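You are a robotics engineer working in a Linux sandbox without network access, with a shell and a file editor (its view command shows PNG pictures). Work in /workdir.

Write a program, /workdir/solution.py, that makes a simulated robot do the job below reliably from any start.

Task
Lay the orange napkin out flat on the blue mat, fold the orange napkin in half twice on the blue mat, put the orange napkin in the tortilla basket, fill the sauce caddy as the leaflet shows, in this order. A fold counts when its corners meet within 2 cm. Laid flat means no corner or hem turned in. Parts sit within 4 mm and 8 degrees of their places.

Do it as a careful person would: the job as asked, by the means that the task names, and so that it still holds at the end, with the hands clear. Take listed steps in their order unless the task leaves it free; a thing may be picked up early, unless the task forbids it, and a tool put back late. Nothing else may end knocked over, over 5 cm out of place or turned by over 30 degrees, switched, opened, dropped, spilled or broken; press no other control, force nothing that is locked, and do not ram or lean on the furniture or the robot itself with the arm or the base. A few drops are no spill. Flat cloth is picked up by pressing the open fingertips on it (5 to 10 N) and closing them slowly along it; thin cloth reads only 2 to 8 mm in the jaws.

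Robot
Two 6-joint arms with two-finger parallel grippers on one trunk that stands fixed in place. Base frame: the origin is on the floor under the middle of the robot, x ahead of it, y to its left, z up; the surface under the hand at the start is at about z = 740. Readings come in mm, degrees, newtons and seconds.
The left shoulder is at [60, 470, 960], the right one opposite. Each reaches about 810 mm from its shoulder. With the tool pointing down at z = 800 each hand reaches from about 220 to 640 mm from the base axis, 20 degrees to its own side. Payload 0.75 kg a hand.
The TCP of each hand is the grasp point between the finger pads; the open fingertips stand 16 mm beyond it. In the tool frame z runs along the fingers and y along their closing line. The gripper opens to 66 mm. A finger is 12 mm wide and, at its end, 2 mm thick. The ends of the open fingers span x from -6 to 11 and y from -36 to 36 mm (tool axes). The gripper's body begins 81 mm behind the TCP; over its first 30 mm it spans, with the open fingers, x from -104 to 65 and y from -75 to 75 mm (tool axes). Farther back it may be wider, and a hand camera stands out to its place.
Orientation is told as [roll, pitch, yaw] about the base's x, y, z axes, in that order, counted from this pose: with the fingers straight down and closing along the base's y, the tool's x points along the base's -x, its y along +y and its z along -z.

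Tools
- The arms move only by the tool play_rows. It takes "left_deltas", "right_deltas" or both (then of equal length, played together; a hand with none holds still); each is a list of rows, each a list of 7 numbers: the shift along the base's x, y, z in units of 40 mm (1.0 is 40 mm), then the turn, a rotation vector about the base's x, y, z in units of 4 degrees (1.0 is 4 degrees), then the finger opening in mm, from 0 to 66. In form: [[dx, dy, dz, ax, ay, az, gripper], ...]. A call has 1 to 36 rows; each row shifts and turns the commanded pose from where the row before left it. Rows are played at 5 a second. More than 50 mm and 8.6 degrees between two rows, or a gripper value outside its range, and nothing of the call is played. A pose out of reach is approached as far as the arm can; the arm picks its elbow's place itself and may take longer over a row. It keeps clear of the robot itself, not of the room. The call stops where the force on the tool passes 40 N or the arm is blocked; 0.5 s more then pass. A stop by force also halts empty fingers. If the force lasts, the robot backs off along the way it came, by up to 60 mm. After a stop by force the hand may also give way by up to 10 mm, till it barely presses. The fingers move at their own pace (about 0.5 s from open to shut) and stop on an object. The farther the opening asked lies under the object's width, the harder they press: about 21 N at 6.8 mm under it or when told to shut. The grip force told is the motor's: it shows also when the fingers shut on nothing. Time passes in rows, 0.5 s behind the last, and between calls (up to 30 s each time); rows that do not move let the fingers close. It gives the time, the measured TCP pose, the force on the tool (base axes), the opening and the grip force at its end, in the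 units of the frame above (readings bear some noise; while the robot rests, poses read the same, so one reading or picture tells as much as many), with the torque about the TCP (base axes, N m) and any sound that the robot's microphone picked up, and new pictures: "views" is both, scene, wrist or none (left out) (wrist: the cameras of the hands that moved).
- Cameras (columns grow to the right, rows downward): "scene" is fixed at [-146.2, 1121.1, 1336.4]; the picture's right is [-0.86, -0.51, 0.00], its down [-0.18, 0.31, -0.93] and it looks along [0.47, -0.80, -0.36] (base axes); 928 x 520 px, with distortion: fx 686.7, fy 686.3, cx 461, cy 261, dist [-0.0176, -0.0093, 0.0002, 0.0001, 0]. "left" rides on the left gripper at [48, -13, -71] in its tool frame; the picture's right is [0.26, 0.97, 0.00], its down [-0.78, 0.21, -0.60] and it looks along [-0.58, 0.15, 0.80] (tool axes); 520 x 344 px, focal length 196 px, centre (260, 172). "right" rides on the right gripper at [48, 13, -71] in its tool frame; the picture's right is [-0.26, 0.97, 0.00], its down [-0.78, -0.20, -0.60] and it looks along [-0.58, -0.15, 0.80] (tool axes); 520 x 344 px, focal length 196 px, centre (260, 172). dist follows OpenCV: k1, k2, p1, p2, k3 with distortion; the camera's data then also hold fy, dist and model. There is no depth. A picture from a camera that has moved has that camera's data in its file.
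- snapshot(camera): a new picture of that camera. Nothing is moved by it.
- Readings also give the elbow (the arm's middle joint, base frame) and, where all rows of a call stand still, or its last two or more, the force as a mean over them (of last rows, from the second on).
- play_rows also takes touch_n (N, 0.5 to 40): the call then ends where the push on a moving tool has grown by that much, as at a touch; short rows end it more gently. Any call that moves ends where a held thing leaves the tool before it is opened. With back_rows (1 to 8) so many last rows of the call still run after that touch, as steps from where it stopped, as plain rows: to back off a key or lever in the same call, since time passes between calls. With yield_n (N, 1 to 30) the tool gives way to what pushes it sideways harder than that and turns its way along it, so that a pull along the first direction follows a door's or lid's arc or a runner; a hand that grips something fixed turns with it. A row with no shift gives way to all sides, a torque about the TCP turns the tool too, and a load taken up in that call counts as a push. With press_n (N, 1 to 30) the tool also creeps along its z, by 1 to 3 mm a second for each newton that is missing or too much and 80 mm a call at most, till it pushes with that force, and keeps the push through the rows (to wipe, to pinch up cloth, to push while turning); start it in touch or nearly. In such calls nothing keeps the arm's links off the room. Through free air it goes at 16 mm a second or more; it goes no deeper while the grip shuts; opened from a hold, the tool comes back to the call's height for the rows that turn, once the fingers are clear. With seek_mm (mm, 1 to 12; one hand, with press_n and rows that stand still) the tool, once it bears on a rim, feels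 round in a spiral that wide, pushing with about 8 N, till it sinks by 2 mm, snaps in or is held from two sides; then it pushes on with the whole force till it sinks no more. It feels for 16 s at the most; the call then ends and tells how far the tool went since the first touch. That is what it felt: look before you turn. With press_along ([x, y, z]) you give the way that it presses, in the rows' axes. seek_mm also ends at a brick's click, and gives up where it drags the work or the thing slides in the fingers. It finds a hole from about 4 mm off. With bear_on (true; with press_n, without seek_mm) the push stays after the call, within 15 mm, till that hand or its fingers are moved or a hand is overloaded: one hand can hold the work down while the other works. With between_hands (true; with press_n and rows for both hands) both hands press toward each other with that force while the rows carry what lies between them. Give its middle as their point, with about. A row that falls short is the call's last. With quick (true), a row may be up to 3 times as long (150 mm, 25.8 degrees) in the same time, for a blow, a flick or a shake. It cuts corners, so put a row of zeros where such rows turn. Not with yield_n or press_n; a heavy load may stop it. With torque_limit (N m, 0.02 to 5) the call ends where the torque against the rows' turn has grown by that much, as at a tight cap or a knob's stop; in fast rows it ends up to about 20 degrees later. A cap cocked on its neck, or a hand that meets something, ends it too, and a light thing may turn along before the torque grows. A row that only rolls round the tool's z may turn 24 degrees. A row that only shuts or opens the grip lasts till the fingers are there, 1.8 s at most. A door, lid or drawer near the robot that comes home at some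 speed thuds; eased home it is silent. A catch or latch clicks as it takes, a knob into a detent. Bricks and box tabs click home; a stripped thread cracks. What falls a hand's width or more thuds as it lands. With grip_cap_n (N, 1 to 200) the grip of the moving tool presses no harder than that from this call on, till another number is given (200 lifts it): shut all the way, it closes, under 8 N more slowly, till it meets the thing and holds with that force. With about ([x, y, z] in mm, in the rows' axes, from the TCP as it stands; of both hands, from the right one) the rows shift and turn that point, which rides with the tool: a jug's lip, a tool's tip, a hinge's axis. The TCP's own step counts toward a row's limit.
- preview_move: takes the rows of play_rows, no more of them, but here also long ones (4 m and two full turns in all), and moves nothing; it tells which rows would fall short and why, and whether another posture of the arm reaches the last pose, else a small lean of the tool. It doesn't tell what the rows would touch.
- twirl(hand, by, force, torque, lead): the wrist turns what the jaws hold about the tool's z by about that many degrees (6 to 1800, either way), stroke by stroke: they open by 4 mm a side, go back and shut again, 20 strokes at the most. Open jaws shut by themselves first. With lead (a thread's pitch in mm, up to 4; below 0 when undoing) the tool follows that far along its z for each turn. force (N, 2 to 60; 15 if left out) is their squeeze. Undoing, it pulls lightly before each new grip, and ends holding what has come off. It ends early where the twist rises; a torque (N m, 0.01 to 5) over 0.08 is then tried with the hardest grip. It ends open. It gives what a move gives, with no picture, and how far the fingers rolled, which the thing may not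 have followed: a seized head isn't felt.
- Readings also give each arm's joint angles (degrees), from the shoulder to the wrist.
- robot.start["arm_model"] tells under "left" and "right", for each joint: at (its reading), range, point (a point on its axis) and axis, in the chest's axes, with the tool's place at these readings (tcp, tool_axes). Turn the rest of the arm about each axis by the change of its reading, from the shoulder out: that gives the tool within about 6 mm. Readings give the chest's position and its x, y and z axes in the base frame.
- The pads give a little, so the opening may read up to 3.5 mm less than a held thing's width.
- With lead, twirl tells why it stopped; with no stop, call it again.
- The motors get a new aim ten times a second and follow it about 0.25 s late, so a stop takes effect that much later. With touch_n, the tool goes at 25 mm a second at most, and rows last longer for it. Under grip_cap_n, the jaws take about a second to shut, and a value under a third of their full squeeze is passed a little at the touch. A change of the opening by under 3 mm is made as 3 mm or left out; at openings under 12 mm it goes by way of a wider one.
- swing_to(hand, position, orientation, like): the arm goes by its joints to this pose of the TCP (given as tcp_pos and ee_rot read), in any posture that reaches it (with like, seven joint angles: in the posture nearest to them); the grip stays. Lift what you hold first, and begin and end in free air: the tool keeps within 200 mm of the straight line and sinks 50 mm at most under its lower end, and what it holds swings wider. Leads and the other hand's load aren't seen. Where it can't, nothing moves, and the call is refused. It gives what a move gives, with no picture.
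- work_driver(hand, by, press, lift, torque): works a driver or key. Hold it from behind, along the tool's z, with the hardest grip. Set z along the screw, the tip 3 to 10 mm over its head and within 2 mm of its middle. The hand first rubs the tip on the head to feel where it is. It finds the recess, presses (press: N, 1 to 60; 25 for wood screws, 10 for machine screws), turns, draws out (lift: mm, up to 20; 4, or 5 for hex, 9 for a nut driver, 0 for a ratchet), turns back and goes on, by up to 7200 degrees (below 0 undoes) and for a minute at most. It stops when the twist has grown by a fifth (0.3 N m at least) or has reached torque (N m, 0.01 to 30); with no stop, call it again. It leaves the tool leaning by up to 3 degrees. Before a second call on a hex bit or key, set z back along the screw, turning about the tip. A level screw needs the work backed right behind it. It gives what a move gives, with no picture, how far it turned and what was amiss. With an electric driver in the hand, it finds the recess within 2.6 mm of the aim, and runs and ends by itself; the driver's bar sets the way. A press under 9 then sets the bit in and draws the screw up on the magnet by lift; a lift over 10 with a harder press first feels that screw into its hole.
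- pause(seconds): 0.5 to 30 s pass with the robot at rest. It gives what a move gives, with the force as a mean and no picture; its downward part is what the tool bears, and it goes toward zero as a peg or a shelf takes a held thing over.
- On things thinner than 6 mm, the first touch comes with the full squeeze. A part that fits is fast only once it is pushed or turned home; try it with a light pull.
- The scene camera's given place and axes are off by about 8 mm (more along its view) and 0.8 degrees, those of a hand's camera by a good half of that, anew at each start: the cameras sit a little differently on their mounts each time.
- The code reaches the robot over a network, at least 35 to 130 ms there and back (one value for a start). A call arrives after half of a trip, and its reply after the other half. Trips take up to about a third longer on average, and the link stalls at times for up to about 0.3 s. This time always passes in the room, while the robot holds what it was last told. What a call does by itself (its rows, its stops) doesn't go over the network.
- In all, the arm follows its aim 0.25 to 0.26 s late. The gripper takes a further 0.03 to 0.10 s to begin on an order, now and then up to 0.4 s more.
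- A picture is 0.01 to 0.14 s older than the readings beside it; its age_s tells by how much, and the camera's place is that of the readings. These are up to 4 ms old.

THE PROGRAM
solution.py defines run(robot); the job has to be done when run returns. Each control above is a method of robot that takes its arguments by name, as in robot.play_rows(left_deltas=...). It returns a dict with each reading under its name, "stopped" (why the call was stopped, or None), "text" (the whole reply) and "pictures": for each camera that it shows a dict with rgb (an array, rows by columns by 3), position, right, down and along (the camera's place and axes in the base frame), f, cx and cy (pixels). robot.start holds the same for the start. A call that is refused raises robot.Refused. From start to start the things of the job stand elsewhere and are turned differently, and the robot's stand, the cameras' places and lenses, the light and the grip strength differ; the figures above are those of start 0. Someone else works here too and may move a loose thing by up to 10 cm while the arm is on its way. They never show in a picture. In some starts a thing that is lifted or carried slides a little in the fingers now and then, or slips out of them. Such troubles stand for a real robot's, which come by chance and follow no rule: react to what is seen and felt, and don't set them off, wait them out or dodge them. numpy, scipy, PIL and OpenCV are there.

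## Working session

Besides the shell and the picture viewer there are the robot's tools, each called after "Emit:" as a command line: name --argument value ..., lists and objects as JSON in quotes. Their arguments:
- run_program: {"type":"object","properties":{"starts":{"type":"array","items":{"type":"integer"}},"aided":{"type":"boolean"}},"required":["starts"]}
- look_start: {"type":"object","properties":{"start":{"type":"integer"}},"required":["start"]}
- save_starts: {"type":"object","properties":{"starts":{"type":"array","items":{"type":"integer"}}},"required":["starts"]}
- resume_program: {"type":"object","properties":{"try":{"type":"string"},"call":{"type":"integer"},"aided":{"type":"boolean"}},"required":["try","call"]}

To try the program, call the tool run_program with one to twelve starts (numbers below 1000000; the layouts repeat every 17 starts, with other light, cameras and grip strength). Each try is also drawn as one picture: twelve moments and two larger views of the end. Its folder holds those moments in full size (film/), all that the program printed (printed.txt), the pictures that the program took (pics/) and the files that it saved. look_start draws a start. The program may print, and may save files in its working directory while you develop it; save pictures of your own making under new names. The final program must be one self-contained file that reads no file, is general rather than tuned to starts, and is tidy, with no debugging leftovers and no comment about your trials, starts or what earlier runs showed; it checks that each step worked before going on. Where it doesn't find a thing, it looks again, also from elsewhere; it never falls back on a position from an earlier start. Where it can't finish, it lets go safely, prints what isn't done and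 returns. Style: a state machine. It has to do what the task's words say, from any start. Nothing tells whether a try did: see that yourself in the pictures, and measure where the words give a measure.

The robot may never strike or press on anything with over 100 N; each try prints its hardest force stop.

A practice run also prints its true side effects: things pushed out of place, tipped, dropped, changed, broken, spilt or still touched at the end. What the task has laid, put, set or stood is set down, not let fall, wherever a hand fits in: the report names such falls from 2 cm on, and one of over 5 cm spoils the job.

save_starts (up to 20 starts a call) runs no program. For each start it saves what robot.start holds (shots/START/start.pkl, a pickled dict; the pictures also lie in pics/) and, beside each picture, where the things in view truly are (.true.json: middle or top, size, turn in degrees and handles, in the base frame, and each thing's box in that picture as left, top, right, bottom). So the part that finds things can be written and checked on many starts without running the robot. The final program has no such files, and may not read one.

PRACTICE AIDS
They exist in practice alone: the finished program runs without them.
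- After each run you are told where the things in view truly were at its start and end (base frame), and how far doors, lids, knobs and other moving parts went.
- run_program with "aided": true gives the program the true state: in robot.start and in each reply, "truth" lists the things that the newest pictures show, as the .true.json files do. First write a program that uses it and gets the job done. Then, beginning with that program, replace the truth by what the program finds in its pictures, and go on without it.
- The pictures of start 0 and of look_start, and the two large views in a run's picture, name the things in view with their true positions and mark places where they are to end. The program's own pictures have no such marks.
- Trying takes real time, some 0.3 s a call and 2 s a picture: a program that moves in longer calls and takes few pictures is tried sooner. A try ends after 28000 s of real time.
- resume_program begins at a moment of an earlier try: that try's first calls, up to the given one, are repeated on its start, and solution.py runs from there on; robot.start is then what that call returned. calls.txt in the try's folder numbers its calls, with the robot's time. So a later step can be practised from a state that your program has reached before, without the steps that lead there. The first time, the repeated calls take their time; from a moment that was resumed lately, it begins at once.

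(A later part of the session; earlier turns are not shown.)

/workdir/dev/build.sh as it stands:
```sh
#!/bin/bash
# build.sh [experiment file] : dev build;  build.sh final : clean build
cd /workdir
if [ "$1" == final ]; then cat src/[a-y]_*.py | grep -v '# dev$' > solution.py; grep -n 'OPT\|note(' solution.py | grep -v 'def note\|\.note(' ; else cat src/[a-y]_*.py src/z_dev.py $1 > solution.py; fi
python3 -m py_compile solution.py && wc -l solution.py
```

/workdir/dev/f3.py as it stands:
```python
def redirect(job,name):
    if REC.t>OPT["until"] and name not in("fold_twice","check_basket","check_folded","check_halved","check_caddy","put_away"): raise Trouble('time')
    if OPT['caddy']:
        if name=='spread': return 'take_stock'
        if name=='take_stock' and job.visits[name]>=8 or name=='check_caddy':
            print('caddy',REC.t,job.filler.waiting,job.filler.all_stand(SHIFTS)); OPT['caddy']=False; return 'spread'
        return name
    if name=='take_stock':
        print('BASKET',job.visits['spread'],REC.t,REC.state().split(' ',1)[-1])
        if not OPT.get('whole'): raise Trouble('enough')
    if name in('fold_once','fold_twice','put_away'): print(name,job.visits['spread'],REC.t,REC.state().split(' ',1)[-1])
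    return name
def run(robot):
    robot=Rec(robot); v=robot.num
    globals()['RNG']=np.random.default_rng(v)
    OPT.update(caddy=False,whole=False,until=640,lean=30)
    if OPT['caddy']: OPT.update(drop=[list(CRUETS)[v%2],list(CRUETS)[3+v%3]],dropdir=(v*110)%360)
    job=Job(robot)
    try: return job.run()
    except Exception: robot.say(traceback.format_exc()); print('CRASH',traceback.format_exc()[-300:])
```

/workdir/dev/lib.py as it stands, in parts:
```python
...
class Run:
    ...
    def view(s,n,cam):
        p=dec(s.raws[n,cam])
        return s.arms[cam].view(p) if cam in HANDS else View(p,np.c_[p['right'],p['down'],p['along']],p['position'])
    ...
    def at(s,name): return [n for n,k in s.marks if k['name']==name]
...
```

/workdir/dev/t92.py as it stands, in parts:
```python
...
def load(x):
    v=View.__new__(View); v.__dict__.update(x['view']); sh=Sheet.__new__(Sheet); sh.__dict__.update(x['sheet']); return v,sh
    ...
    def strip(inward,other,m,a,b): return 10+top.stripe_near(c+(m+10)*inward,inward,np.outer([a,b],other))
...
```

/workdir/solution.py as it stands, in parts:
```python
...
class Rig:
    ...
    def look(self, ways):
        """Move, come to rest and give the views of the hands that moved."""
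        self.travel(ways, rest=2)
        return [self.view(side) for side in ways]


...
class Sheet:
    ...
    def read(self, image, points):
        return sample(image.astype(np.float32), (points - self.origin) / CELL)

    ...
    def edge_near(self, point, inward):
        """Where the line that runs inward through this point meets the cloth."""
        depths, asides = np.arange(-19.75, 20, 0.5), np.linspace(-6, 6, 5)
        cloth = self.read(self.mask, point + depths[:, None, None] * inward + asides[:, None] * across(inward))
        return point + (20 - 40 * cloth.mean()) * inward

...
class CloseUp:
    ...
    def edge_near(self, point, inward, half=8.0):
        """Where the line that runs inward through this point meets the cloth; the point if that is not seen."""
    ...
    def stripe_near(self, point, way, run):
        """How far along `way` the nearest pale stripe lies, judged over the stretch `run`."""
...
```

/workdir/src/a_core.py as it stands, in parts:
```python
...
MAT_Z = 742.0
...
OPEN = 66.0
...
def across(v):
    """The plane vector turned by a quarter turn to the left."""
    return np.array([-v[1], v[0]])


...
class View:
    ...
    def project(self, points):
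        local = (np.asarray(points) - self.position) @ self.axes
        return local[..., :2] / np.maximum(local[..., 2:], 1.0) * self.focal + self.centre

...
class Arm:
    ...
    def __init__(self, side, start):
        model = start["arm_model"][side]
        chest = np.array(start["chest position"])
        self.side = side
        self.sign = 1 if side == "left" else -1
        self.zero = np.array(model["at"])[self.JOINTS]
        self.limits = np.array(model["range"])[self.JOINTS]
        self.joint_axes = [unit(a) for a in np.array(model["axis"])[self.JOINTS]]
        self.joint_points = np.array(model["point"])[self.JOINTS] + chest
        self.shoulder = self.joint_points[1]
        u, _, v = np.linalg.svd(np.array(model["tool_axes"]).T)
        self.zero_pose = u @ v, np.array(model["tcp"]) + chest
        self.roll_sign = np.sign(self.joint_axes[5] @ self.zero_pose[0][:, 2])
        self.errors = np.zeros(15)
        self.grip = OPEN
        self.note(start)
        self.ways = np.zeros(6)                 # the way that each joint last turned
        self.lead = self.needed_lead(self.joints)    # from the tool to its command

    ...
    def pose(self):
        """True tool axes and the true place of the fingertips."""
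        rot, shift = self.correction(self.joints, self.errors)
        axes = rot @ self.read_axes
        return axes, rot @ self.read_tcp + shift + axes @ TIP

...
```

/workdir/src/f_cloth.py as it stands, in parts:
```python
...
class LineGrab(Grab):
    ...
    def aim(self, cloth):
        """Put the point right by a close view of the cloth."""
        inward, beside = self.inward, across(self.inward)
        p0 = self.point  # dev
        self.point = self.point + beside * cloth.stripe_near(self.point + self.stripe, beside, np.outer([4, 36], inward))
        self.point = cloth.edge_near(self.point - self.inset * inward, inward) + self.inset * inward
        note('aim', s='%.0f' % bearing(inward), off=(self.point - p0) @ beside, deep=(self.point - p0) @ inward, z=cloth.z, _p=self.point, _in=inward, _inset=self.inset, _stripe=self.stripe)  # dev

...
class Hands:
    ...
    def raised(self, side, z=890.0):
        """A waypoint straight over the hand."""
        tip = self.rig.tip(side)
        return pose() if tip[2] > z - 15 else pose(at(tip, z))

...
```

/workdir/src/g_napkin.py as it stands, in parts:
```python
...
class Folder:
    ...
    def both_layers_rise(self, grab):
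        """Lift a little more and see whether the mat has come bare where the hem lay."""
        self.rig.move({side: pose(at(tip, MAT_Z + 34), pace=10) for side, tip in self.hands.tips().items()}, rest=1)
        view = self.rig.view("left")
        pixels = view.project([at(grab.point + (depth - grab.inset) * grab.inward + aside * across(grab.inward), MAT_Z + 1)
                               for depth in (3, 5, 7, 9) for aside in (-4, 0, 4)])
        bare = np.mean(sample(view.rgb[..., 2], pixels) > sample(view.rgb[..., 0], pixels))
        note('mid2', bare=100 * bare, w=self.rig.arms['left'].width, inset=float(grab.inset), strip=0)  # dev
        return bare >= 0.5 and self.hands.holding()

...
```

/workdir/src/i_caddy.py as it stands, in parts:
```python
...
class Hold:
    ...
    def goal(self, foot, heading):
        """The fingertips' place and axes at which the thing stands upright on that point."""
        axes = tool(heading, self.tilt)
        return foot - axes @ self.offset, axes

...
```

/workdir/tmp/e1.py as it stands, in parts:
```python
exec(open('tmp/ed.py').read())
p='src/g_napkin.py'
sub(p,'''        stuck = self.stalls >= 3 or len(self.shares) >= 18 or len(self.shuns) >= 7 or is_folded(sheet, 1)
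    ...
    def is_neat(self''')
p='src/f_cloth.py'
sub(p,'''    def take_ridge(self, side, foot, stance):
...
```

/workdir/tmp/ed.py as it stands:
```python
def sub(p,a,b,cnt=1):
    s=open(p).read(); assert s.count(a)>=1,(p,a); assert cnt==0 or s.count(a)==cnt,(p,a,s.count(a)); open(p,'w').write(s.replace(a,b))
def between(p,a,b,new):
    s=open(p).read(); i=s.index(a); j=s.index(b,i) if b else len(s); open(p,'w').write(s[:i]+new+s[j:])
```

```bash
cd /workdir && cat src/i_caddy.py | grep -v '# dev$'
```

```text
# ---------------------------------------------------------------- filling the caddy

CLEARANCE = 32.0                       # of a carried thing over what it passes
WINDOW = (225, -625), (740, -100)      # the part of the table where the caddy and its things may stand
# Right-hand poses (x, y, z, heading, tilt) that show the right part of the table.
OVERVIEW = [(520, -400, 1040, 0, 10), (440, -440, 1060, 0, -12), (290, -440, 1060, 0, -15),
            (430, -560, 1050, 90, -15), (380, -300, 1050, 0, -12)]
# Grips on a lying thing: the hand's turn from the bearing of its top, the tilt and a penalty.
UPENDING = ((0, -30, 0), (0, -22, 1), (0, -37, 1), (180, 37, 5), (180, 44, 6))    # leaning over the top
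SHIFTING = [(turned, tilt, abs(tilt) / 15) for turned in (0, 180) for tilt in range(-30, 31, 10)]


def posts_of(colour, place, foot):
    if colour == "metal":
        return [[*place, 18, foot + 68]]
    return [[*place, 18, foot + 82], [*place, 11, foot + 122]]


class Hold:
    """A bottle or shaker in the fingers; it is upright when they lean by `tilt`."""

    def __init__(self, name, arm, heading, tilt, frame, foot, view):
        self.name, self.arm, self.heading, self.tilt = name, arm, heading, tilt
        self.profile, self.origin = profile_of(CRUETS[name]), (foot[:2], heading)
        axes, tip = arm.pose()
        self.offset = axes.T @ (foot - tip) * [1, 0, 1]    # of the foot from the fingertips, tool frame
        self.frame = axes.T @ frame
        self.skin = skin(self.profile, bearing(frame.T @ (view.position - foot))) @ self.frame.T + self.offset
        self.markings = markings(view, tip + self.skin @ axes.T)

    def foot(self):
        axes, tip = self.arm.pose()
        return tip + axes @ self.offset

    def goal(self, foot, heading):
        """The fingertips' place and axes at which the thing stands upright on that point."""
        axes = tool(heading, self.tilt)
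        return foot - axes @ self.offset, axes

    def mind_slide(self, view):
        """Tell by its markings whether the thing has slid down in the fingers, and allow for that."""
        axes, tip = self.arm.pose()
        slides = np.arange(0, 36.0)[:, None] * -self.frame[:, 2]
        scores = np.array([self.markings @ markings(view, tip + (self.skin + slide) @ axes.T) for slide in slides])
        if scores.max() > scores[:3].max() + 0.1:
            self.offset, self.skin = self.offset + slides[scores.argmax()], self.skin + slides[scores.argmax()]

    def mind_neck(self):
        """Narrow fingers hold a bottle by its neck: take its foot to hang as low as it may."""
        upright = self.frame[:, 2]
        if self.arm.width < 30:
            self.offset = self.offset - (self.offset @ upright + 114) * upright

    def sight_foot(self, view):
        """Correct where the foot is taken to be, by its outline in this picture."""
        axes, foot = self.arm.pose()[0], self.foot()

        def frames(places):
            return np.array([axes @ self.frame] * len(places)), np.c_[places, np.full(len(places), foot[2])]

        place = fit_outline([view], self.profile, frames, foot[:2], [3, 3], below=25 if self.tilt > 0 else 200)[0]
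        self.offset = self.offset + 0.6 * axes.T @ at(place - foot[:2], 0)


class Filler:
    """The right hand sets the bottles and shakers into the caddy, one by one."""

    def __init__(self, hands):
        self.hands, self.rig, self.room = hands, hands.rig, hands.room
        self.arm = self.rig.arms["right"]
        self.caddy = None
        self.waiting = list(CRUETS)
        self.places = {}     # on the table; the shakers' names are only guessed until `told_apart`
        self.told_apart = False
        self.held = None     # a Hold
        self.unsure = False  # whether the next thing was let go in its hole, but not seen standing there

    def empty_holes(self):
        return list(range(len(CRUETS) - len(self.waiting), len(CRUETS)))

    def next_hole(self):
        return placed(self.caddy, HOLES[self.empty_holes()[0]])

    def overview(self, shift):
        return [self.rig.look({"right": [self.hands.raised("right", 905),
                                         pose(np.add(tip, shift), tool(heading, tilt), OPEN)]})[0]
                for *tip, heading, tilt in OVERVIEW]

    def vacant(self, places):
        """Which of these places are in reach, and clear of the leaflet and of the things found so far."""
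        clear = [norm(places - other) > 30 for other in self.places.values()]
        return np.all(clear + [norm(places - self.arm.shoulder[:2]) < 650,
                               self.room.to_leaflet(places, TABLE_Z) > 45], 0)

    def take_stock(self, shift):
        """Look over the right part of the table; true if the caddy and all waiting things are found."""
        views = self.overview(shift)
        leaflet = None if self.room.leaflet_seen else find_leaflet(views, self.room.mat)
        if leaflet:
            self.room.leaflet, self.room.leaflet_seen = leaflet, True
        found = self.locate_caddy(views)
        self.room.blank_out(views, [])
        if found and self.unsure and stands_in(views, CRUETS[self.waiting[0]], self.next_hole()):
            self.waiting.pop(0)
        self.places, self.told_apart, self.unsure = {}, False, self.unsure and not found
        self.post_all()
        self.room.blank_out(views, ["caddy", *CRUETS])
        for colour in dict.fromkeys(CRUETS[name] for name in self.waiting):
            names = [name for name in self.waiting if CRUETS[name] == colour]
            least = 0.19 if colour == "metal" else 0.13
            self.places.update(zip(names, find_standing(views, colour, len(names), *WINDOW, self.vacant, least)))
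        self.post_all()
        return found and len(self.places) == len(self.waiting)

    def locate_caddy(self, views):
        """Find the caddy by its holes or, once these are mostly filled, by the bottles in it."""
        empty, guesses = self.empty_holes(), [] if self.caddy is None else [self.caddy]
        if len(empty) > 3:
            guesses.append(find_caddy(views, empty))
        else:
            red, yellow = (find_standing(views, colour, 1, *WINDOW) for colour in ("red", "yellow"))
            if red and yellow:
                angle = bearing(yellow[0] - red[0])
                guesses.append(np.r_[red[0] - turn2(angle) @ HOLES[0], angle])
        fits = [fit_caddy(views, guess, empty) for guess in guesses if guess is not None]
        caddy, points = max(fits, key=lambda fit: fit[1], default=(None, 0))
        if points > 25 * len(empty):
            self.caddy = caddy
        return points > 25 * len(empty)

    def post_all(self):
        """Tell the room where everything stands."""
        for number, (name, colour) in enumerate(CRUETS.items()):
            self.room.posts.pop(name, None)
            if name in self.places:
                self.room.posts[name] = posts_of(colour, self.places[name], TABLE_Z)
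            elif name not in self.waiting:
                self.room.posts[name] = posts_of(colour, placed(self.caddy, HOLES[number]), SEAT_Z)
        if self.caddy is not None:
            self.room.posts["caddy"] = ([[x, y, 6, z + 5] for x, y, z in placed(self.caddy, BOARD)]
                                        + [[x, y, 42, PLATE_Z] for x, y in placed(self.caddy, HOLES)])

    def tell_shakers_apart(self):
        """Look at each waiting shaker from the side and name it; false if one is not there."""
        names, looks = list(self.places), []
        for name in names:
            place = self.places[name]
            heading = min(self.arm.outward(place) + np.arange(-120, 121, 15), key=lambda way: self.room.grip_cost(
                "right", at(place - 80 * along(way), 906), way, 24, OPEN, None))
            view, = self.rig.look({"right": [self.hands.raised("right", 900),
                                             pose(at(place - 75 * along(heading), 895), tool(heading, 24), OPEN)]})
            found = find_standing([view], "metal", 1, place - 26, place + 26)
            if not found:
                return False
            looks.append((found[0], shaker_looks(view, found[0])[-len(names):]))
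        order = max(itertools.permutations(looks), key=lambda way: np.trace([look for _, look in way]))
        self.places, self.told_apart = dict(zip(names, (place for place, _ in order))), True
        self.post_all()
        return True

    def plan(self, name):
        """The fingers' tilt, and the hand's headings at the thing and at its hole."""
        options = []
        for tilt in (8, 14, 20, 26, 32, 0, -8, -16):
            cost, taking = self.room.astride("right", at(self.places[name], TABLE_Z + GRIP_HEIGHT), tilt, 58, name)
            more, giving = self.room.astride("right", at(self.next_hole(), SEAT_Z + GRIP_HEIGHT), tilt, 44, name)
            options.append((cost + more + (tilt / 20) ** 2 + 3 * (tilt < 8), tilt, taking, giving))
        if np.isinf(min(options)[0]):
            raise Trouble(f"the hand has no room to set the {name}")
        return min(options)[1:]

    def pick(self, name, tilt, heading):
        """Look at the thing from close by and grip it; true if it is held."""
        rig, axes, colour, place = self.rig, tool(heading, tilt), CRUETS[name], self.places[name]
        profile, offset = profile_of(colour), GRIP_HEIGHT * UP + 12 * axes[:, 2]
        over = at(place + offset[:2], TABLE_Z + profile[-1, 1] + 28)
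        view, = rig.look({"right": [self.hands.raised("right", 905), pose(at(over, 905), axes, 58), pose(over)]})
        found = find_standing([view], colour, 1, place - 30, place + 30)
        if not found or norm(found[0] - place) > 20:
            return False
        tip = at(found[0], TABLE_Z) + offset
        rig.move({"right": [pose(at(tip, over[2] - 6), axes, pace=12), pose(tip + 8 * UP, pace=20)]})
        if rig.move({"right": [pose(tip, axes, pace=5), pose(), pose(grip=0), pose()]}) and self.gripping():
            view = rig.view("right")
            place = fit_outline([view], profile, standing, rig.tip("right")[:2] - offset[:2], [6, 6])[0]
            self.held = Hold(name, self.arm, heading, tilt, np.eye(3), at(place, TABLE_Z), view)
            return True
        self.let_go(58)
        return False

    def gripping(self):
        return 30 < self.arm.width < 40

    def bring(self, path, heading, rest=0):
        """Take the held thing's foot through (point, pace) waypoints; true if it is still held."""
        way = [pose(*self.held.goal(foot, heading), pace=pace) for foot, pace in path]
        return self.rig.move({"right": way}, rest) and self.gripping()

    def carry_over(self, place, heading, least=PLATE_Z):
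        """Lift the held thing over all that is in the way and take it to that place."""
        start = self.held.foot()
        height = max(self.room.highest(start[:2], place, self.held.name), least) + CLEARANCE
        lift = [(start + 14 * UP, 10), (at(start, height), 30)] if start[2] < height - 14 else [(at(start, height), 20)]
        way = [pose(*self.held.goal(foot, self.held.heading), pace=pace) for foot, pace in lift]
        way += [pose(*self.held.goal(at(spot, height), heading), pace=35) for spot in (0.3 * start[:2] + 0.7 * place, place)]
        self.held.heading = heading
        return self.rig.move({"right": way}, rest=2) and self.gripping()

    def let_go(self, opening):
        tip = self.rig.tip("right")
        self.rig.move({"right": [pose(grip=opening), pose(), pose(tip + 12 * UP, pace=6),
                                 pose(at(tip, max(tip[2] + 12, 905)), pace=25)]}, rest=1)
        self.held = None

    def sight_hole(self, view):
        """Correct the caddy's place by this picture; false if its holes are not seen there."""
        empty = self.empty_holes()
        caddy, points = fit_caddy([view], self.caddy, empty)
        if points >= 8 * min(len(empty), 3):
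            self.caddy = caddy
            return True
        return points >= 14 and norm(caddy - self.caddy) < 3.5

    def find_hole(self, heading):
        """Carry the held thing over its hole; if that hides the hole, look at it from the side."""
        sideways, tilt = across(along(heading)), self.held.tilt
        sideways *= np.sign(sideways @ (self.arm.shoulder[:2] - self.next_hole()))
        for aside, back in ((0, 0), (75, 3 * tilt - 20), (-75, 3 * tilt - 20), (40, 3 * tilt + 30)):
            spot = self.next_hole() + aside * sideways - back * along(heading)
            if aside and (self.room.to_leaflet(spot, TABLE_Z) < 50 or np.isinf(
                    self.room.grip_cost("right", at(spot, 925), heading, tilt, 44, self.held.name))):
                continue
            if not self.carry_over(spot, heading, PLATE_Z + 40):
                return False
            view = self.rig.view("right")
            self.held.mind_slide(view)
            if self.sight_hole(view):
                return not aside or self.carry_over(self.next_hole(), heading)
        return False

    def sink(self, depth):
        """Lower the held thing in small steps until it bears on something or is that low."""
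        lags, foot = [], self.held.foot
        while foot()[2] > depth and sum(lags[-2:]) < 3.2 and len(lags) < 20:
            before = foot()[2]
            self.rig.play({"right": [[0, 0, -0.05, 0, 0, 0, 0]] * 2})
            lags.append(4 - (before - foot()[2]))
        return max(sum(lags[-2:]), 0)

    def insert(self, heading):
        """Feel the held thing into its hole, trying the likeliest spots first; true if it went in."""
        rig, held, steps = self.rig, self.held, np.arange(-6, 6.1, 0.5)
        aims = np.array(list(itertools.product(steps, steps)))
        chances = np.exp(-norm(aims) ** 2 / 8)
        for attempt in range(10):
            if attempt % 4 == 0:
                if not self.bring([(at(self.next_hole(), PLATE_Z + 14), 20)], heading, rest=2):
                    return False
                view = rig.view("right")
                held.mind_slide(view)
                held.sight_foot(view)
                self.sight_hole(view)
            above = at(self.next_hole() + aims[chances.argmax()], PLATE_Z + 5)
            if not self.bring([(above, 4)], heading):
                return False
            rig.settle({"right": held.goal(above, heading)}, within=1.3)
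            tried = held.foot()[:2] - self.next_hole()
            strain = self.sink(SEAT_Z - 10)
            if held.foot()[2] < SEAT_Z + 9:
                return self.gripping()
            chances *= 1 - 0.95 * np.exp(-norm(aims - tried) ** 2 / 4)
            rig.play({"right": [[0, 0, (strain + 9) / 120, 0, 0, 0, 0]] * 3})
        return False

    def set_down(self, place, heading):
        """Stand the held thing on the table, even if it has slid down to its neck."""
        for _ in range(2):
            self.held.mind_neck()
            firm = self.gripping()
            if self.arm.width > 8 and (self.carry_over(place, heading, TABLE_Z + 30) or not firm):
                break
        if self.gripping():
            self.held.mind_slide(self.rig.view("right"))
        if self.arm.width > 8:
            self.bring([(at(place, TABLE_Z + 14), 20)], heading)
            self.sink(TABLE_Z - (12 if self.gripping() else 36))
        self.let_go(58)

    def put_back(self):
        if self.held:
            self.set_down(*self.held.origin)

    def set_next(self):
        """Set the next thing into its hole; false if that failed and the table needs a new look."""
        name = self.waiting[0]
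        if CRUETS[name] == "metal" and not (self.told_apart or self.tell_shakers_apart()):
            return False
        tilt, taking, giving = self.plan(name)
        if not self.pick(name, tilt, taking):
            return False
        del self.places[name]
        if not (self.find_hole(giving) and self.insert(giving)):
            self.put_back()
            return False
        self.let_go(44)
        seated = stands_in([self.rig.view("right")], CRUETS[name], self.next_hole())
        self.unsure = not seated
        if seated:
            self.waiting.remove(name)
            self.post_all()
        return seated

    def all_stand(self, shifts):
        """A last look at the caddy: true if every thing stands in its hole."""
        heading, unseen = self.arm.outward(self.caddy), list(zip(CRUETS.values(), placed(self.caddy, HOLES)))
        for shift in shifts:
            tip = at(self.caddy[:2] - 60 * along(heading), 1010) + shift
            views = self.rig.look({"right": [self.hands.raised("right", 905), pose(tip, tool(heading, -5), OPEN)]})
            unseen = [(colour, hole) for colour, hole in unseen if not stands_in(views, colour, hole)]
            if not unseen:
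                break
        return not unseen

    # ------------------------------------------------------------ things that have fallen over

    def stand_up(self, shift):
        """Look for a waiting thing that lies on its side and stand it up; true if one was found."""
        views = self.overview(shift)
        self.post_all()
        self.room.blank_out(views, ["caddy", *CRUETS])
        for name in [name for name in self.waiting if name not in self.places]:
            place = find_lying(views, CRUETS[name], self.room.mat, *WINDOW, self.vacant)
            if place is None:
                continue
            if self.lying_grip(name, place, UPENDING)[0] > 10:
                place = self.lay_on_mat(name, place)
            if place is not None and self.pick_lying(name, place, UPENDING):
                spot, heading = self.free_spot(place[:2])
                self.held.heading, self.held.origin = heading, (spot, heading)
                self.bring([(at(spot, 900), 25)], heading)
                self.put_back()
            return True
        return False

    def lying_grip(self, name, place, grips):
        """The best (cost, turn, tilt) of these grips for a lying thing."""
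        options = []
        for turned, tilt, more in grips:
            waist, heading = at(place, TABLE_Z + RADIUS + 4), place[2] + turned
            wrist = waist - HAND_LENGTH * tool(heading, tilt)[:, 2]
            more += max(235 - norm((wrist - self.arm.shoulder)[:2]), 0) / 2
            options.append((self.room.grip_cost("right", waist, heading, tilt, OPEN, name) + more, turned, tilt))
        return min(options)

    def pick_lying(self, name, place, grips):
        """Grip a lying thing and lift it; true if it is held."""
        rig, waist = self.rig, at(place, TABLE_Z + RADIUS + 4)
        cost, turned, tilt = self.lying_grip(name, place, grips)
        if np.isinf(cost):
            raise Trouble(f"the {name} lies where the hand cannot take it")
        axes = tool(place[2] + turned, tilt)
        over = waist - 75 * axes[:, 2]
        view, = rig.look({"right": [self.hands.raised("right", 905), pose(at(over, 905), axes, OPEN), pose(over, pace=25)]})
        place = fit_outline([view], profile_of(CRUETS[name]), lying, place, [9, 9, 12])[0]
        axes, ((upright,), (foot,)) = tool(place[2] + turned, tilt), lying(place[None])
        tip = at(place, waist[2]) + 14 * axes[:, 2]
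        rig.move({"right": [pose(at(tip, over[2] - 15), axes, pace=15), pose(tip + 10 * UP, pace=15)]})
        if rig.move({"right": [pose(tip, axes, pace=5), pose(), pose(grip=0), pose()]}) and self.gripping():
            self.held = Hold(name, self.arm, place[2] + turned, tilt + (-90 if turned else 90), upright, foot,
                             rig.view("right"))
            if rig.move({"right": [pose(tip + 20 * UP, pace=10), pose(at(tip, 940), pace=30)]}) and self.gripping():
                return True
        self.let_go(OPEN)
        return False

    def lay_on_mat(self, name, place):
        """Move a lying thing to where the hand has room to stand it up; gives its new place, or None."""
        _, turned, tilt = self.lying_grip(name, place, SHIFTING)
        goal = min((np.r_[self.room.mat[0], -135, angle] for angle in range(0, 360, 10)), key=lambda goal: (
            self.lying_grip(name, goal, UPENDING)[0] + self.lying_grip(name, goal, [(turned, tilt, 0)])[0]))
        if not self.pick_lying(name, place, SHIFTING):
            return None
        axes = tool(goal[2] + turned, tilt)
        tip = at(goal, MAT_Z + RADIUS + 6) + 14 * axes[:, 2]
        self.rig.move({"right": [pose(at(tip, 940), axes, pace=35), pose(tip + 15 * UP, pace=25), pose(tip, pace=5)]})
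        laid = self.gripping()
        self.let_go(OPEN)
        return goal if laid else None

    def free_spot(self, near):
        """A place with room round it, and the heading, at which to stand the held thing up."""
        places = plane((330, -580), (560, -290), 0)[::15, ::15, :2].reshape(-1, 2)
        posts = self.room.posts_but(self.held.name)
        room = (norm(places[:, None] - posts[:, :2]) - posts[:, 2]).min(1)
        options = []
        for place in places[np.argsort(norm(places - near) / 20 - np.minimum(room, 75))[:20]]:
            cost, heading = self.room.astride("right", at(place, TABLE_Z + WAIST), self.held.tilt, 58, self.held.name)
            options.append((cost + len(options) / 8, *place, heading))
        return np.array(min(options)[1:3]), min(options)[3]
```

```bash
cd /workdir && grep -n "CRUETS =\|HOLES =" -A2 solution.py | head; cat dev/smoke.py | head -30; cat tmp/sm3.py | head -40; python3 -m pyflakes solution.py 2>&1 | head; awk 'length>120' solution.py | wc -l; ls shots | tr '\n' ' '
```

```text
1737:HOLES = np.array([[u, v] for v in (27.5, -34.5) for u in (-66.0, 0.0, 66.0)])
1738-BOARD = np.array([[u, 60.0, 795 - max(abs(u) - 45, 0) / 5] for u in np.linspace(-90, 90, 13)])
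1739-
--
1842:CRUETS = {"red bottle": "red", "green bottle": "green", "yellow bottle": "yellow",
1843-          "salt shaker": "metal", "pepper shaker": "metal", "chili shaker": "metal"}
1844-
"runs the built solution.py on a stand-in robot"
import runpy,os,sys
src=open('/workdir/dev/fake.py').read(); exec(src.replace("Arm.needed_lead=","_x="))
r=Run('026_start22'); G=runpy.run_path('/workdir/solution.py'); g=G['run'].__globals__
os.makedirs('/workdir/tmp/x_start0',exist_ok=True); os.chdir('/workdir/tmp/x_start0')
REC=type('X',(),{'say':lambda *a:None})()
rob=Fake(start_of(5)); rob.least=1.5; g['survey']=lambda rig,lift=0:r.mat; g['Arm'].needed_lead=lambda s,j: np.zeros(6)
S=[sheet_at(r,n) for n in(r.at('look')[1],r.at('look')[3],118,148,163,220,231,241,241,241,241)]
def own(sh):
    o=g['Sheet'].__new__(g['Sheet']); o.__dict__.update(sh.__dict__); return o
om=g['Job'].on_mat; it=iter(S+[S[-1]]*999)
def on_mat(job): om(job); job.napkin=own(next(it)); return job.napkin
g['Job'].on_mat=on_mat; g['find_basket']=lambda v:np.array([370,330,5.]); g['Job'].LIMITS.update(spread=5,take_stock=2)
g['Spreader'].slack=lambda s:SL.pop(0) if SL else 6
SL=[int(x) for x in sys.argv[1:]]
G['run'](rob); print('smoke ok',rob.t)
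s=open('/workdir/dev/smoke.py').read().replace("G['run'](rob)","""F=g['Folder']; st=F.slide_top; F.slide_top=lambda *a:st(*a) or True; br=F.both_layers_rise; F.both_layers_rise=lambda *a:br(*a) or True
isf=g['is_folded']; g['is_folded']=lambda s,q: isf(s,q) or JOB().st!='spread'; JOB=lambda:g['JOB']; isn=F.is_neat; F.is_neat=lambda s,*a:(isn(s,*a) or True) and JOB().st!='check_basket'
g['Sheet'].is_square=lambda s,x:s.area>65000; N=[0]
def cu(s,sh):
    N[0]+=1; return np.array([N[0]<=3]*4,bool)
g['Spreader'].curled=cu
S[3:5]=S[2],S[2]; it=iter([S[2],S[2],S[2]]+S[5:]+[S[-1]]*99); g['redirect']=lambda j,n:n
print([round(x.area/900) for x in S])
G['run'](rob)""")
exec(s)
python3.13: No module named pyflakes
4
0 1 10 11 12 13 14 15 16 17 18 19 2 3 4 5 6 7 8 9 
```

```bash
cd /workdir && cat > dev/lint.py <<'E'
"undefined globals, unused definitions and attributes in solution.py"
import symtable,builtins,ast,re
src=open('/workdir/solution.py').read(); top=symtable.symtable(src,'s','exec'); G={s.get_name() for s in top.get_symbols() if s.is_assigned() or s.is_imported() or s.is_namespace()}
def walk(t):
    for s in t.get_symbols():
        if s.is_global() and s.is_referenced() and s.get_name() not in G and not hasattr(builtins,s.get_name()): print('undefined',s.get_name(),t.get_name())
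        if t.get_type()=='function' and s.is_local() and not s.is_referenced() and s.get_name()[0] not in '_.' and s.get_name()!='self' and not any(s.get_name() in c.get_identifiers() for c in t.get_children()): print('unused local',s.get_name(),t.get_name())
    for c in t.get_children(): walk(c)
walk(top)
T=ast.parse(src); names={n.name for n in ast.walk(T) if isinstance(n,(ast.FunctionDef,ast.ClassDef))}|G|{n.attr for n in ast.walk(T) if isinstance(n,ast.Attribute) and isinstance(n.ctx,ast.Store)}
for n in sorted(names):
    if len(re.findall(r'\b%s\b'%n,src))<2 and not n.startswith('__'): print('unused',n)
for i,l in enumerate(src.split('\n')):
    if len(l)>120: print('long',i+1,l.strip()[:60])
E
python3 dev/lint.py; python3 - <<'E'
import json
t=json.load(open('/workdir/shots/3/pics/000_scene.true.json')); print(t.keys()); print([x for x in t['things'] if 'caddy' in x['name'] or 'red' in x['name']])
E
```

```text
unused local errors spots
unused local step spots
unused local count in_step
unused local done move
unused local within settle
unused local options travel
unused local lift survey
unused local name posts_but
unused local end blank_out
unused local circle blank_out
unused local lean blank_out
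unused local first blank_out
unused local post blank_out
unused local even trace
unused local profile find_hems
unused local cloth vary
unused local x survey
unused local y survey
unused local stances hover
unused local stances land
unused local opening release
unused local dip slip_off
unused local step slip_off
unused local heights iron
unused local depth draw_out
unused local first trail
unused local end lay_out
unused local x both
unused local z both
unused local steps draw_taut
unused local rightward fold_once
unused local corners fold_once
unused local stripe fold_once
unused local grab both_layers_rise
unused local away slide_top
unused local rightward slide_top
unused local top is_neat
unused local corner is_neat
unused local image colours
unused local pixels colours
unused local caddy board_seen
unused local views fit_caddy
unused local reach fit_caddy
unused local toward shaker_looks
unused local green shaker_looks
unused local profile fit_outline
unused local frames_for fit_outline
unused local below fit_outline
unused local places lambda
unused local least find_standing
unused local view mind_slide
unused local axes mind_slide
unused local tip mind_slide
unused local shift overview
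unused local heading bring
unused local views all_stand
unused limits
long 1077 self.point = self.point + beside * cloth.stripe_near(self.po
long 1649 pixels = view.project([at(grab.point + (depth - grab.inset) 
long 2268 way += [pose(*self.held.goal(at(spot, height), heading), pac
long 2426 view, = rig.look({"right": [self.hands.raised("right", 905),
dict_keys(['time_s', 'things'])
[{'name': 'sauce caddy', 'centre': [553.0, -352.0, 770.0], 'size': [196.0, 128.0, 60.0], 'yaw': 159.0, 'tilt': 0, 'foot_top_z': [740.0, 800.0], 'box': [520, 314, 684, 386]}, {'name': 'red sauce bottle', 'centre': [340.0, -475.0, 801.0], 'size': [36.0, 36.0, 122.0], 'yaw': 148.0, 'tilt': 0, 'foot_top_z': [740.0, 862.0], 'box': [447, 335, 482, 450]}]
```

```bash
cd /workdir && python3 - <<'E'
exec(open('tmp/ed.py').read())
sub('src/a_core.py','''        self.limits = np.array(model["range"])[self.JOINTS]
''','')
sub('src/f_cloth.py','''        self.point = self.point + beside * cloth.stripe_near(self.point + self.stripe, beside, np.outer([4, 36], inward))
        self.point = cloth.edge_near(self.point - self.inset * inward, inward) + self.inset * inward''','''        aside = cloth.stripe_near(self.point + self.stripe, beside, np.outer([4, 36], inward))
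        self.point = cloth.edge_near(self.point + aside * beside - self.inset * inward, inward) + self.inset * inward''')
sub('src/g_napkin.py','''        view = self.rig.view("left")
        pixels = view.project([at(grab.point + (depth - grab.inset) * grab.inward + aside * across(grab.inward), MAT_Z + 1)''','''        view, hem = self.rig.view("left"), grab.point - grab.inset * grab.inward
        pixels = view.project([at(hem + depth * grab.inward + aside * across(grab.inward), MAT_Z + 1)''')
sub('src/i_caddy.py','''        way += [pose(*self.held.goal(at(spot, height), heading), pace=35) for spot in (0.3 * start[:2] + 0.7 * place, place)]''','''        way += [pose(*self.held.goal(at(spot, height), heading), pace=35)
                for spot in (0.3 * start[:2] + 0.7 * place, place)]''')
sub('src/i_caddy.py','''        view, = rig.look({"right": [self.hands.raised("right", 905), pose(at(over, 905), axes, OPEN), pose(over, pace=25)]})''','''        view, = rig.look({"right": [self.hands.raised("right", 905), pose(at(over, 905), axes, OPEN),
                                    pose(over, pace=25)]})''')
s=open('dev/lint.py').read(); s='\n'.join(l for l in s.split('\n') if 'unused local' not in l); open('dev/lint.py','w').write(s)
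E
grep -n "limits" src/*.py dev/fake.py | head -3; dev/build.sh final; python3 dev/lint.py; cat > dev/t93.py <<'E'
exec(open('/workdir/dev/lib.py').read())
I=[]
for s in range(20):
    t=[x for x in json.load(open(f'/workdir/shots/{s}/pics/000_scene.true.json'))['things'] if 'leaflet' in x['name']]
    im=cv2.imread(f'/workdir/shots/{s}/pics/000_scene.png')
    best=None
    for c in ('scene','left','right'):
        t=[x for x in json.load(open(f'/workdir/shots/{s}/pics/000_{c}.true.json'))['things'] if 'leaflet' in x['name']]
        if t and c=='scene': b=t[0]['box']; best=im[max(b[1],0):b[3],max(b[0],0):b[2]]
    I.append(cv2.resize(best,(320,300),interpolation=cv2.INTER_CUBIC) if best is not None else np.zeros((300,320,3),np.uint8))
cv2.imwrite('/workdir/tmp/a.png',np.vstack([np.hstack(I[i:i+5]) for i in range(0,20,5)]))
E
python3 dev/t93.py; cp solution.py tmp/final_a.py; dev/build.sh dev/f3.py; timeout 300 python3 tmp/sm3.py 2>&1 | tail -4 | cut -c1-200; dev/build.sh final
```

```text
dev/fake.py:18:                if norm(a.forward(q)[1]-p)>3 or (q<a.limits[:,0]).any() or (q>a.limits[:,1]).any(): REC.say('   unreachable',h,p,q)
2649 solution.py
2812 solution.py
  File "<string>", line 18, in play_rows
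AttributeError: 'Arm' object has no attribute 'limits'

smoke ok 0
2649 solution.py
```

View /workdir/tmp/a.png

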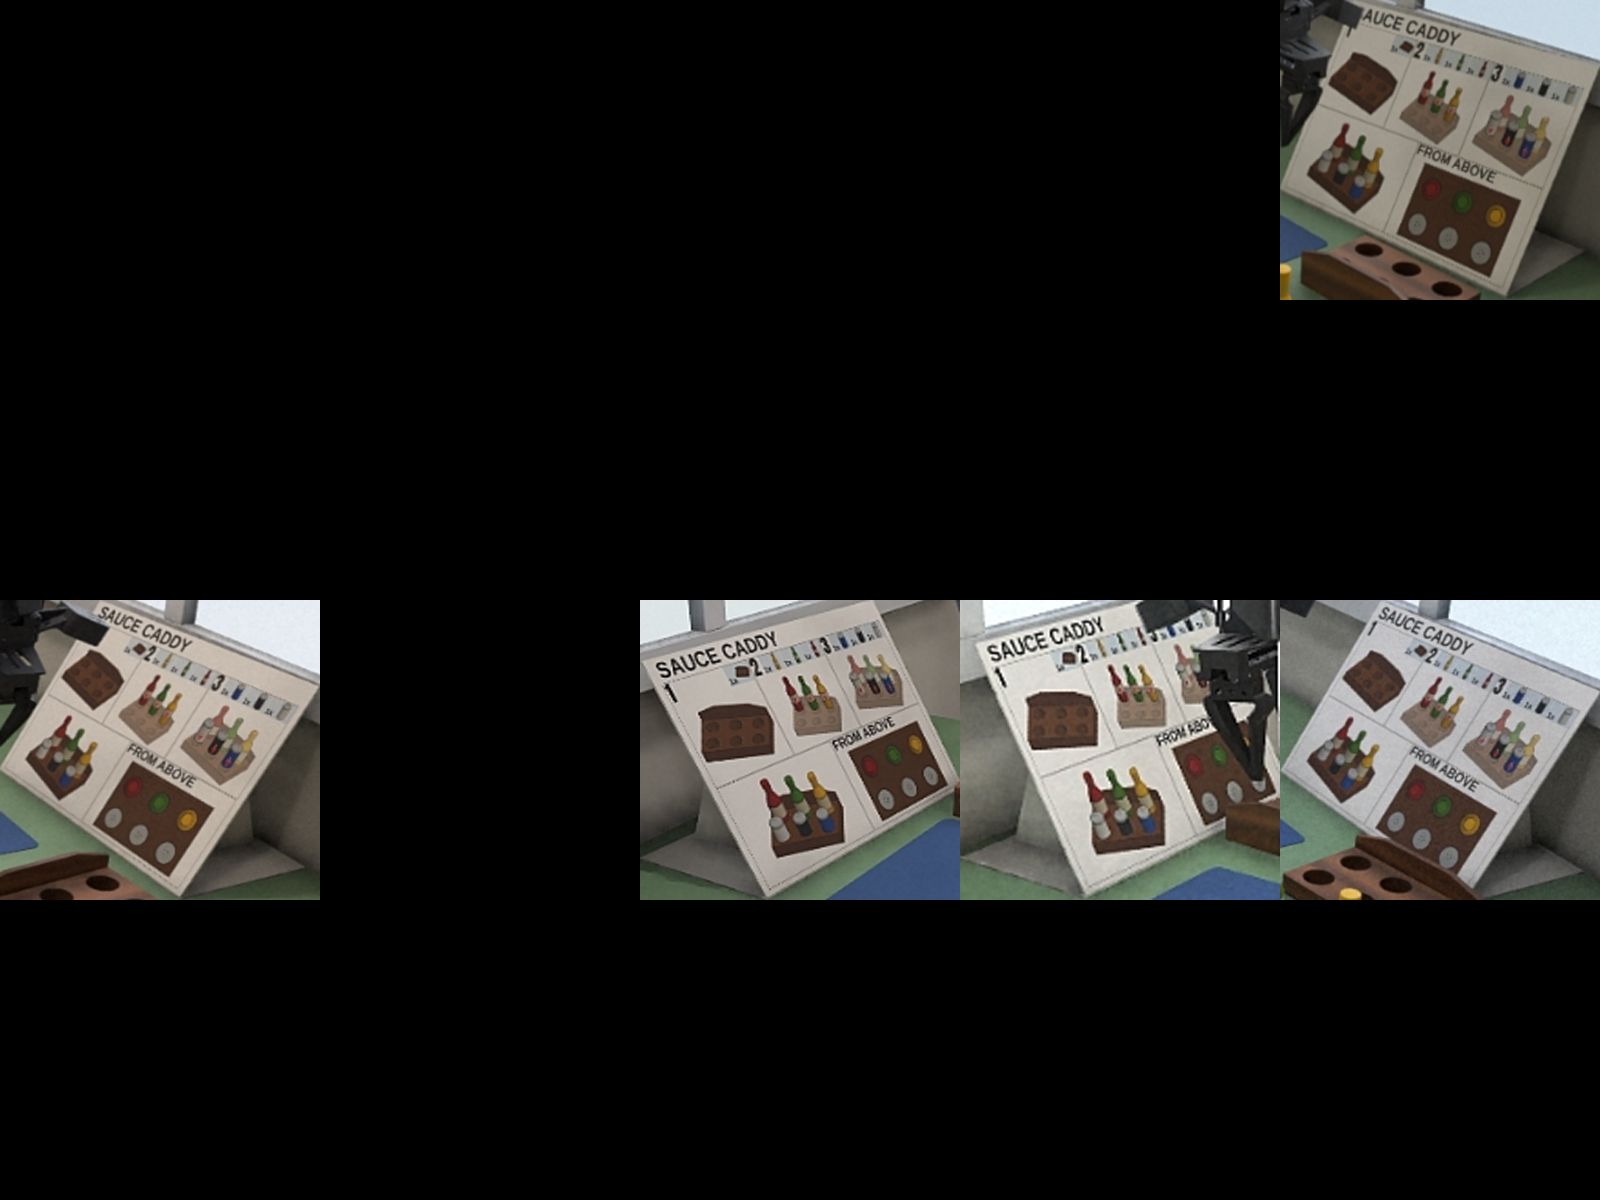

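```bash
cd /workdir && sed -i 's/ or (q<a.limits\[:,0\]).any() or (q>a.limits\[:,1\]).any()//' dev/fake.py && dev/build.sh dev/f3.py; timeout 300 python3 tmp/sm3.py 2>&1 | tail -12 | cut -c1-200; dev/build.sh final; python3 dev/lint.py; grep -n "# dev\|OPT\|REC\|note(" solution.py | grep -v "def note\|\.note("; cmp solution.py tmp/final_a.py
```

```text
2812 solution.py
[29, 14, 78, 78, 78, 48, 28, 25, 25, 25, 25]
CRASH ", line 1025, in __get__
    val = self.func(instance)
  File "/workdir/solution.py", line 894, in corners
    axes = turn2(wrap(cv2.minAreaRect(np.float32(self.outline))[2], 90))
                                                 ^^^^^^^^^^^^
AttributeError: 'Sheet' object has no attribute 'outline'

smoke ok 206.70000000000007
2649 solution.py
```

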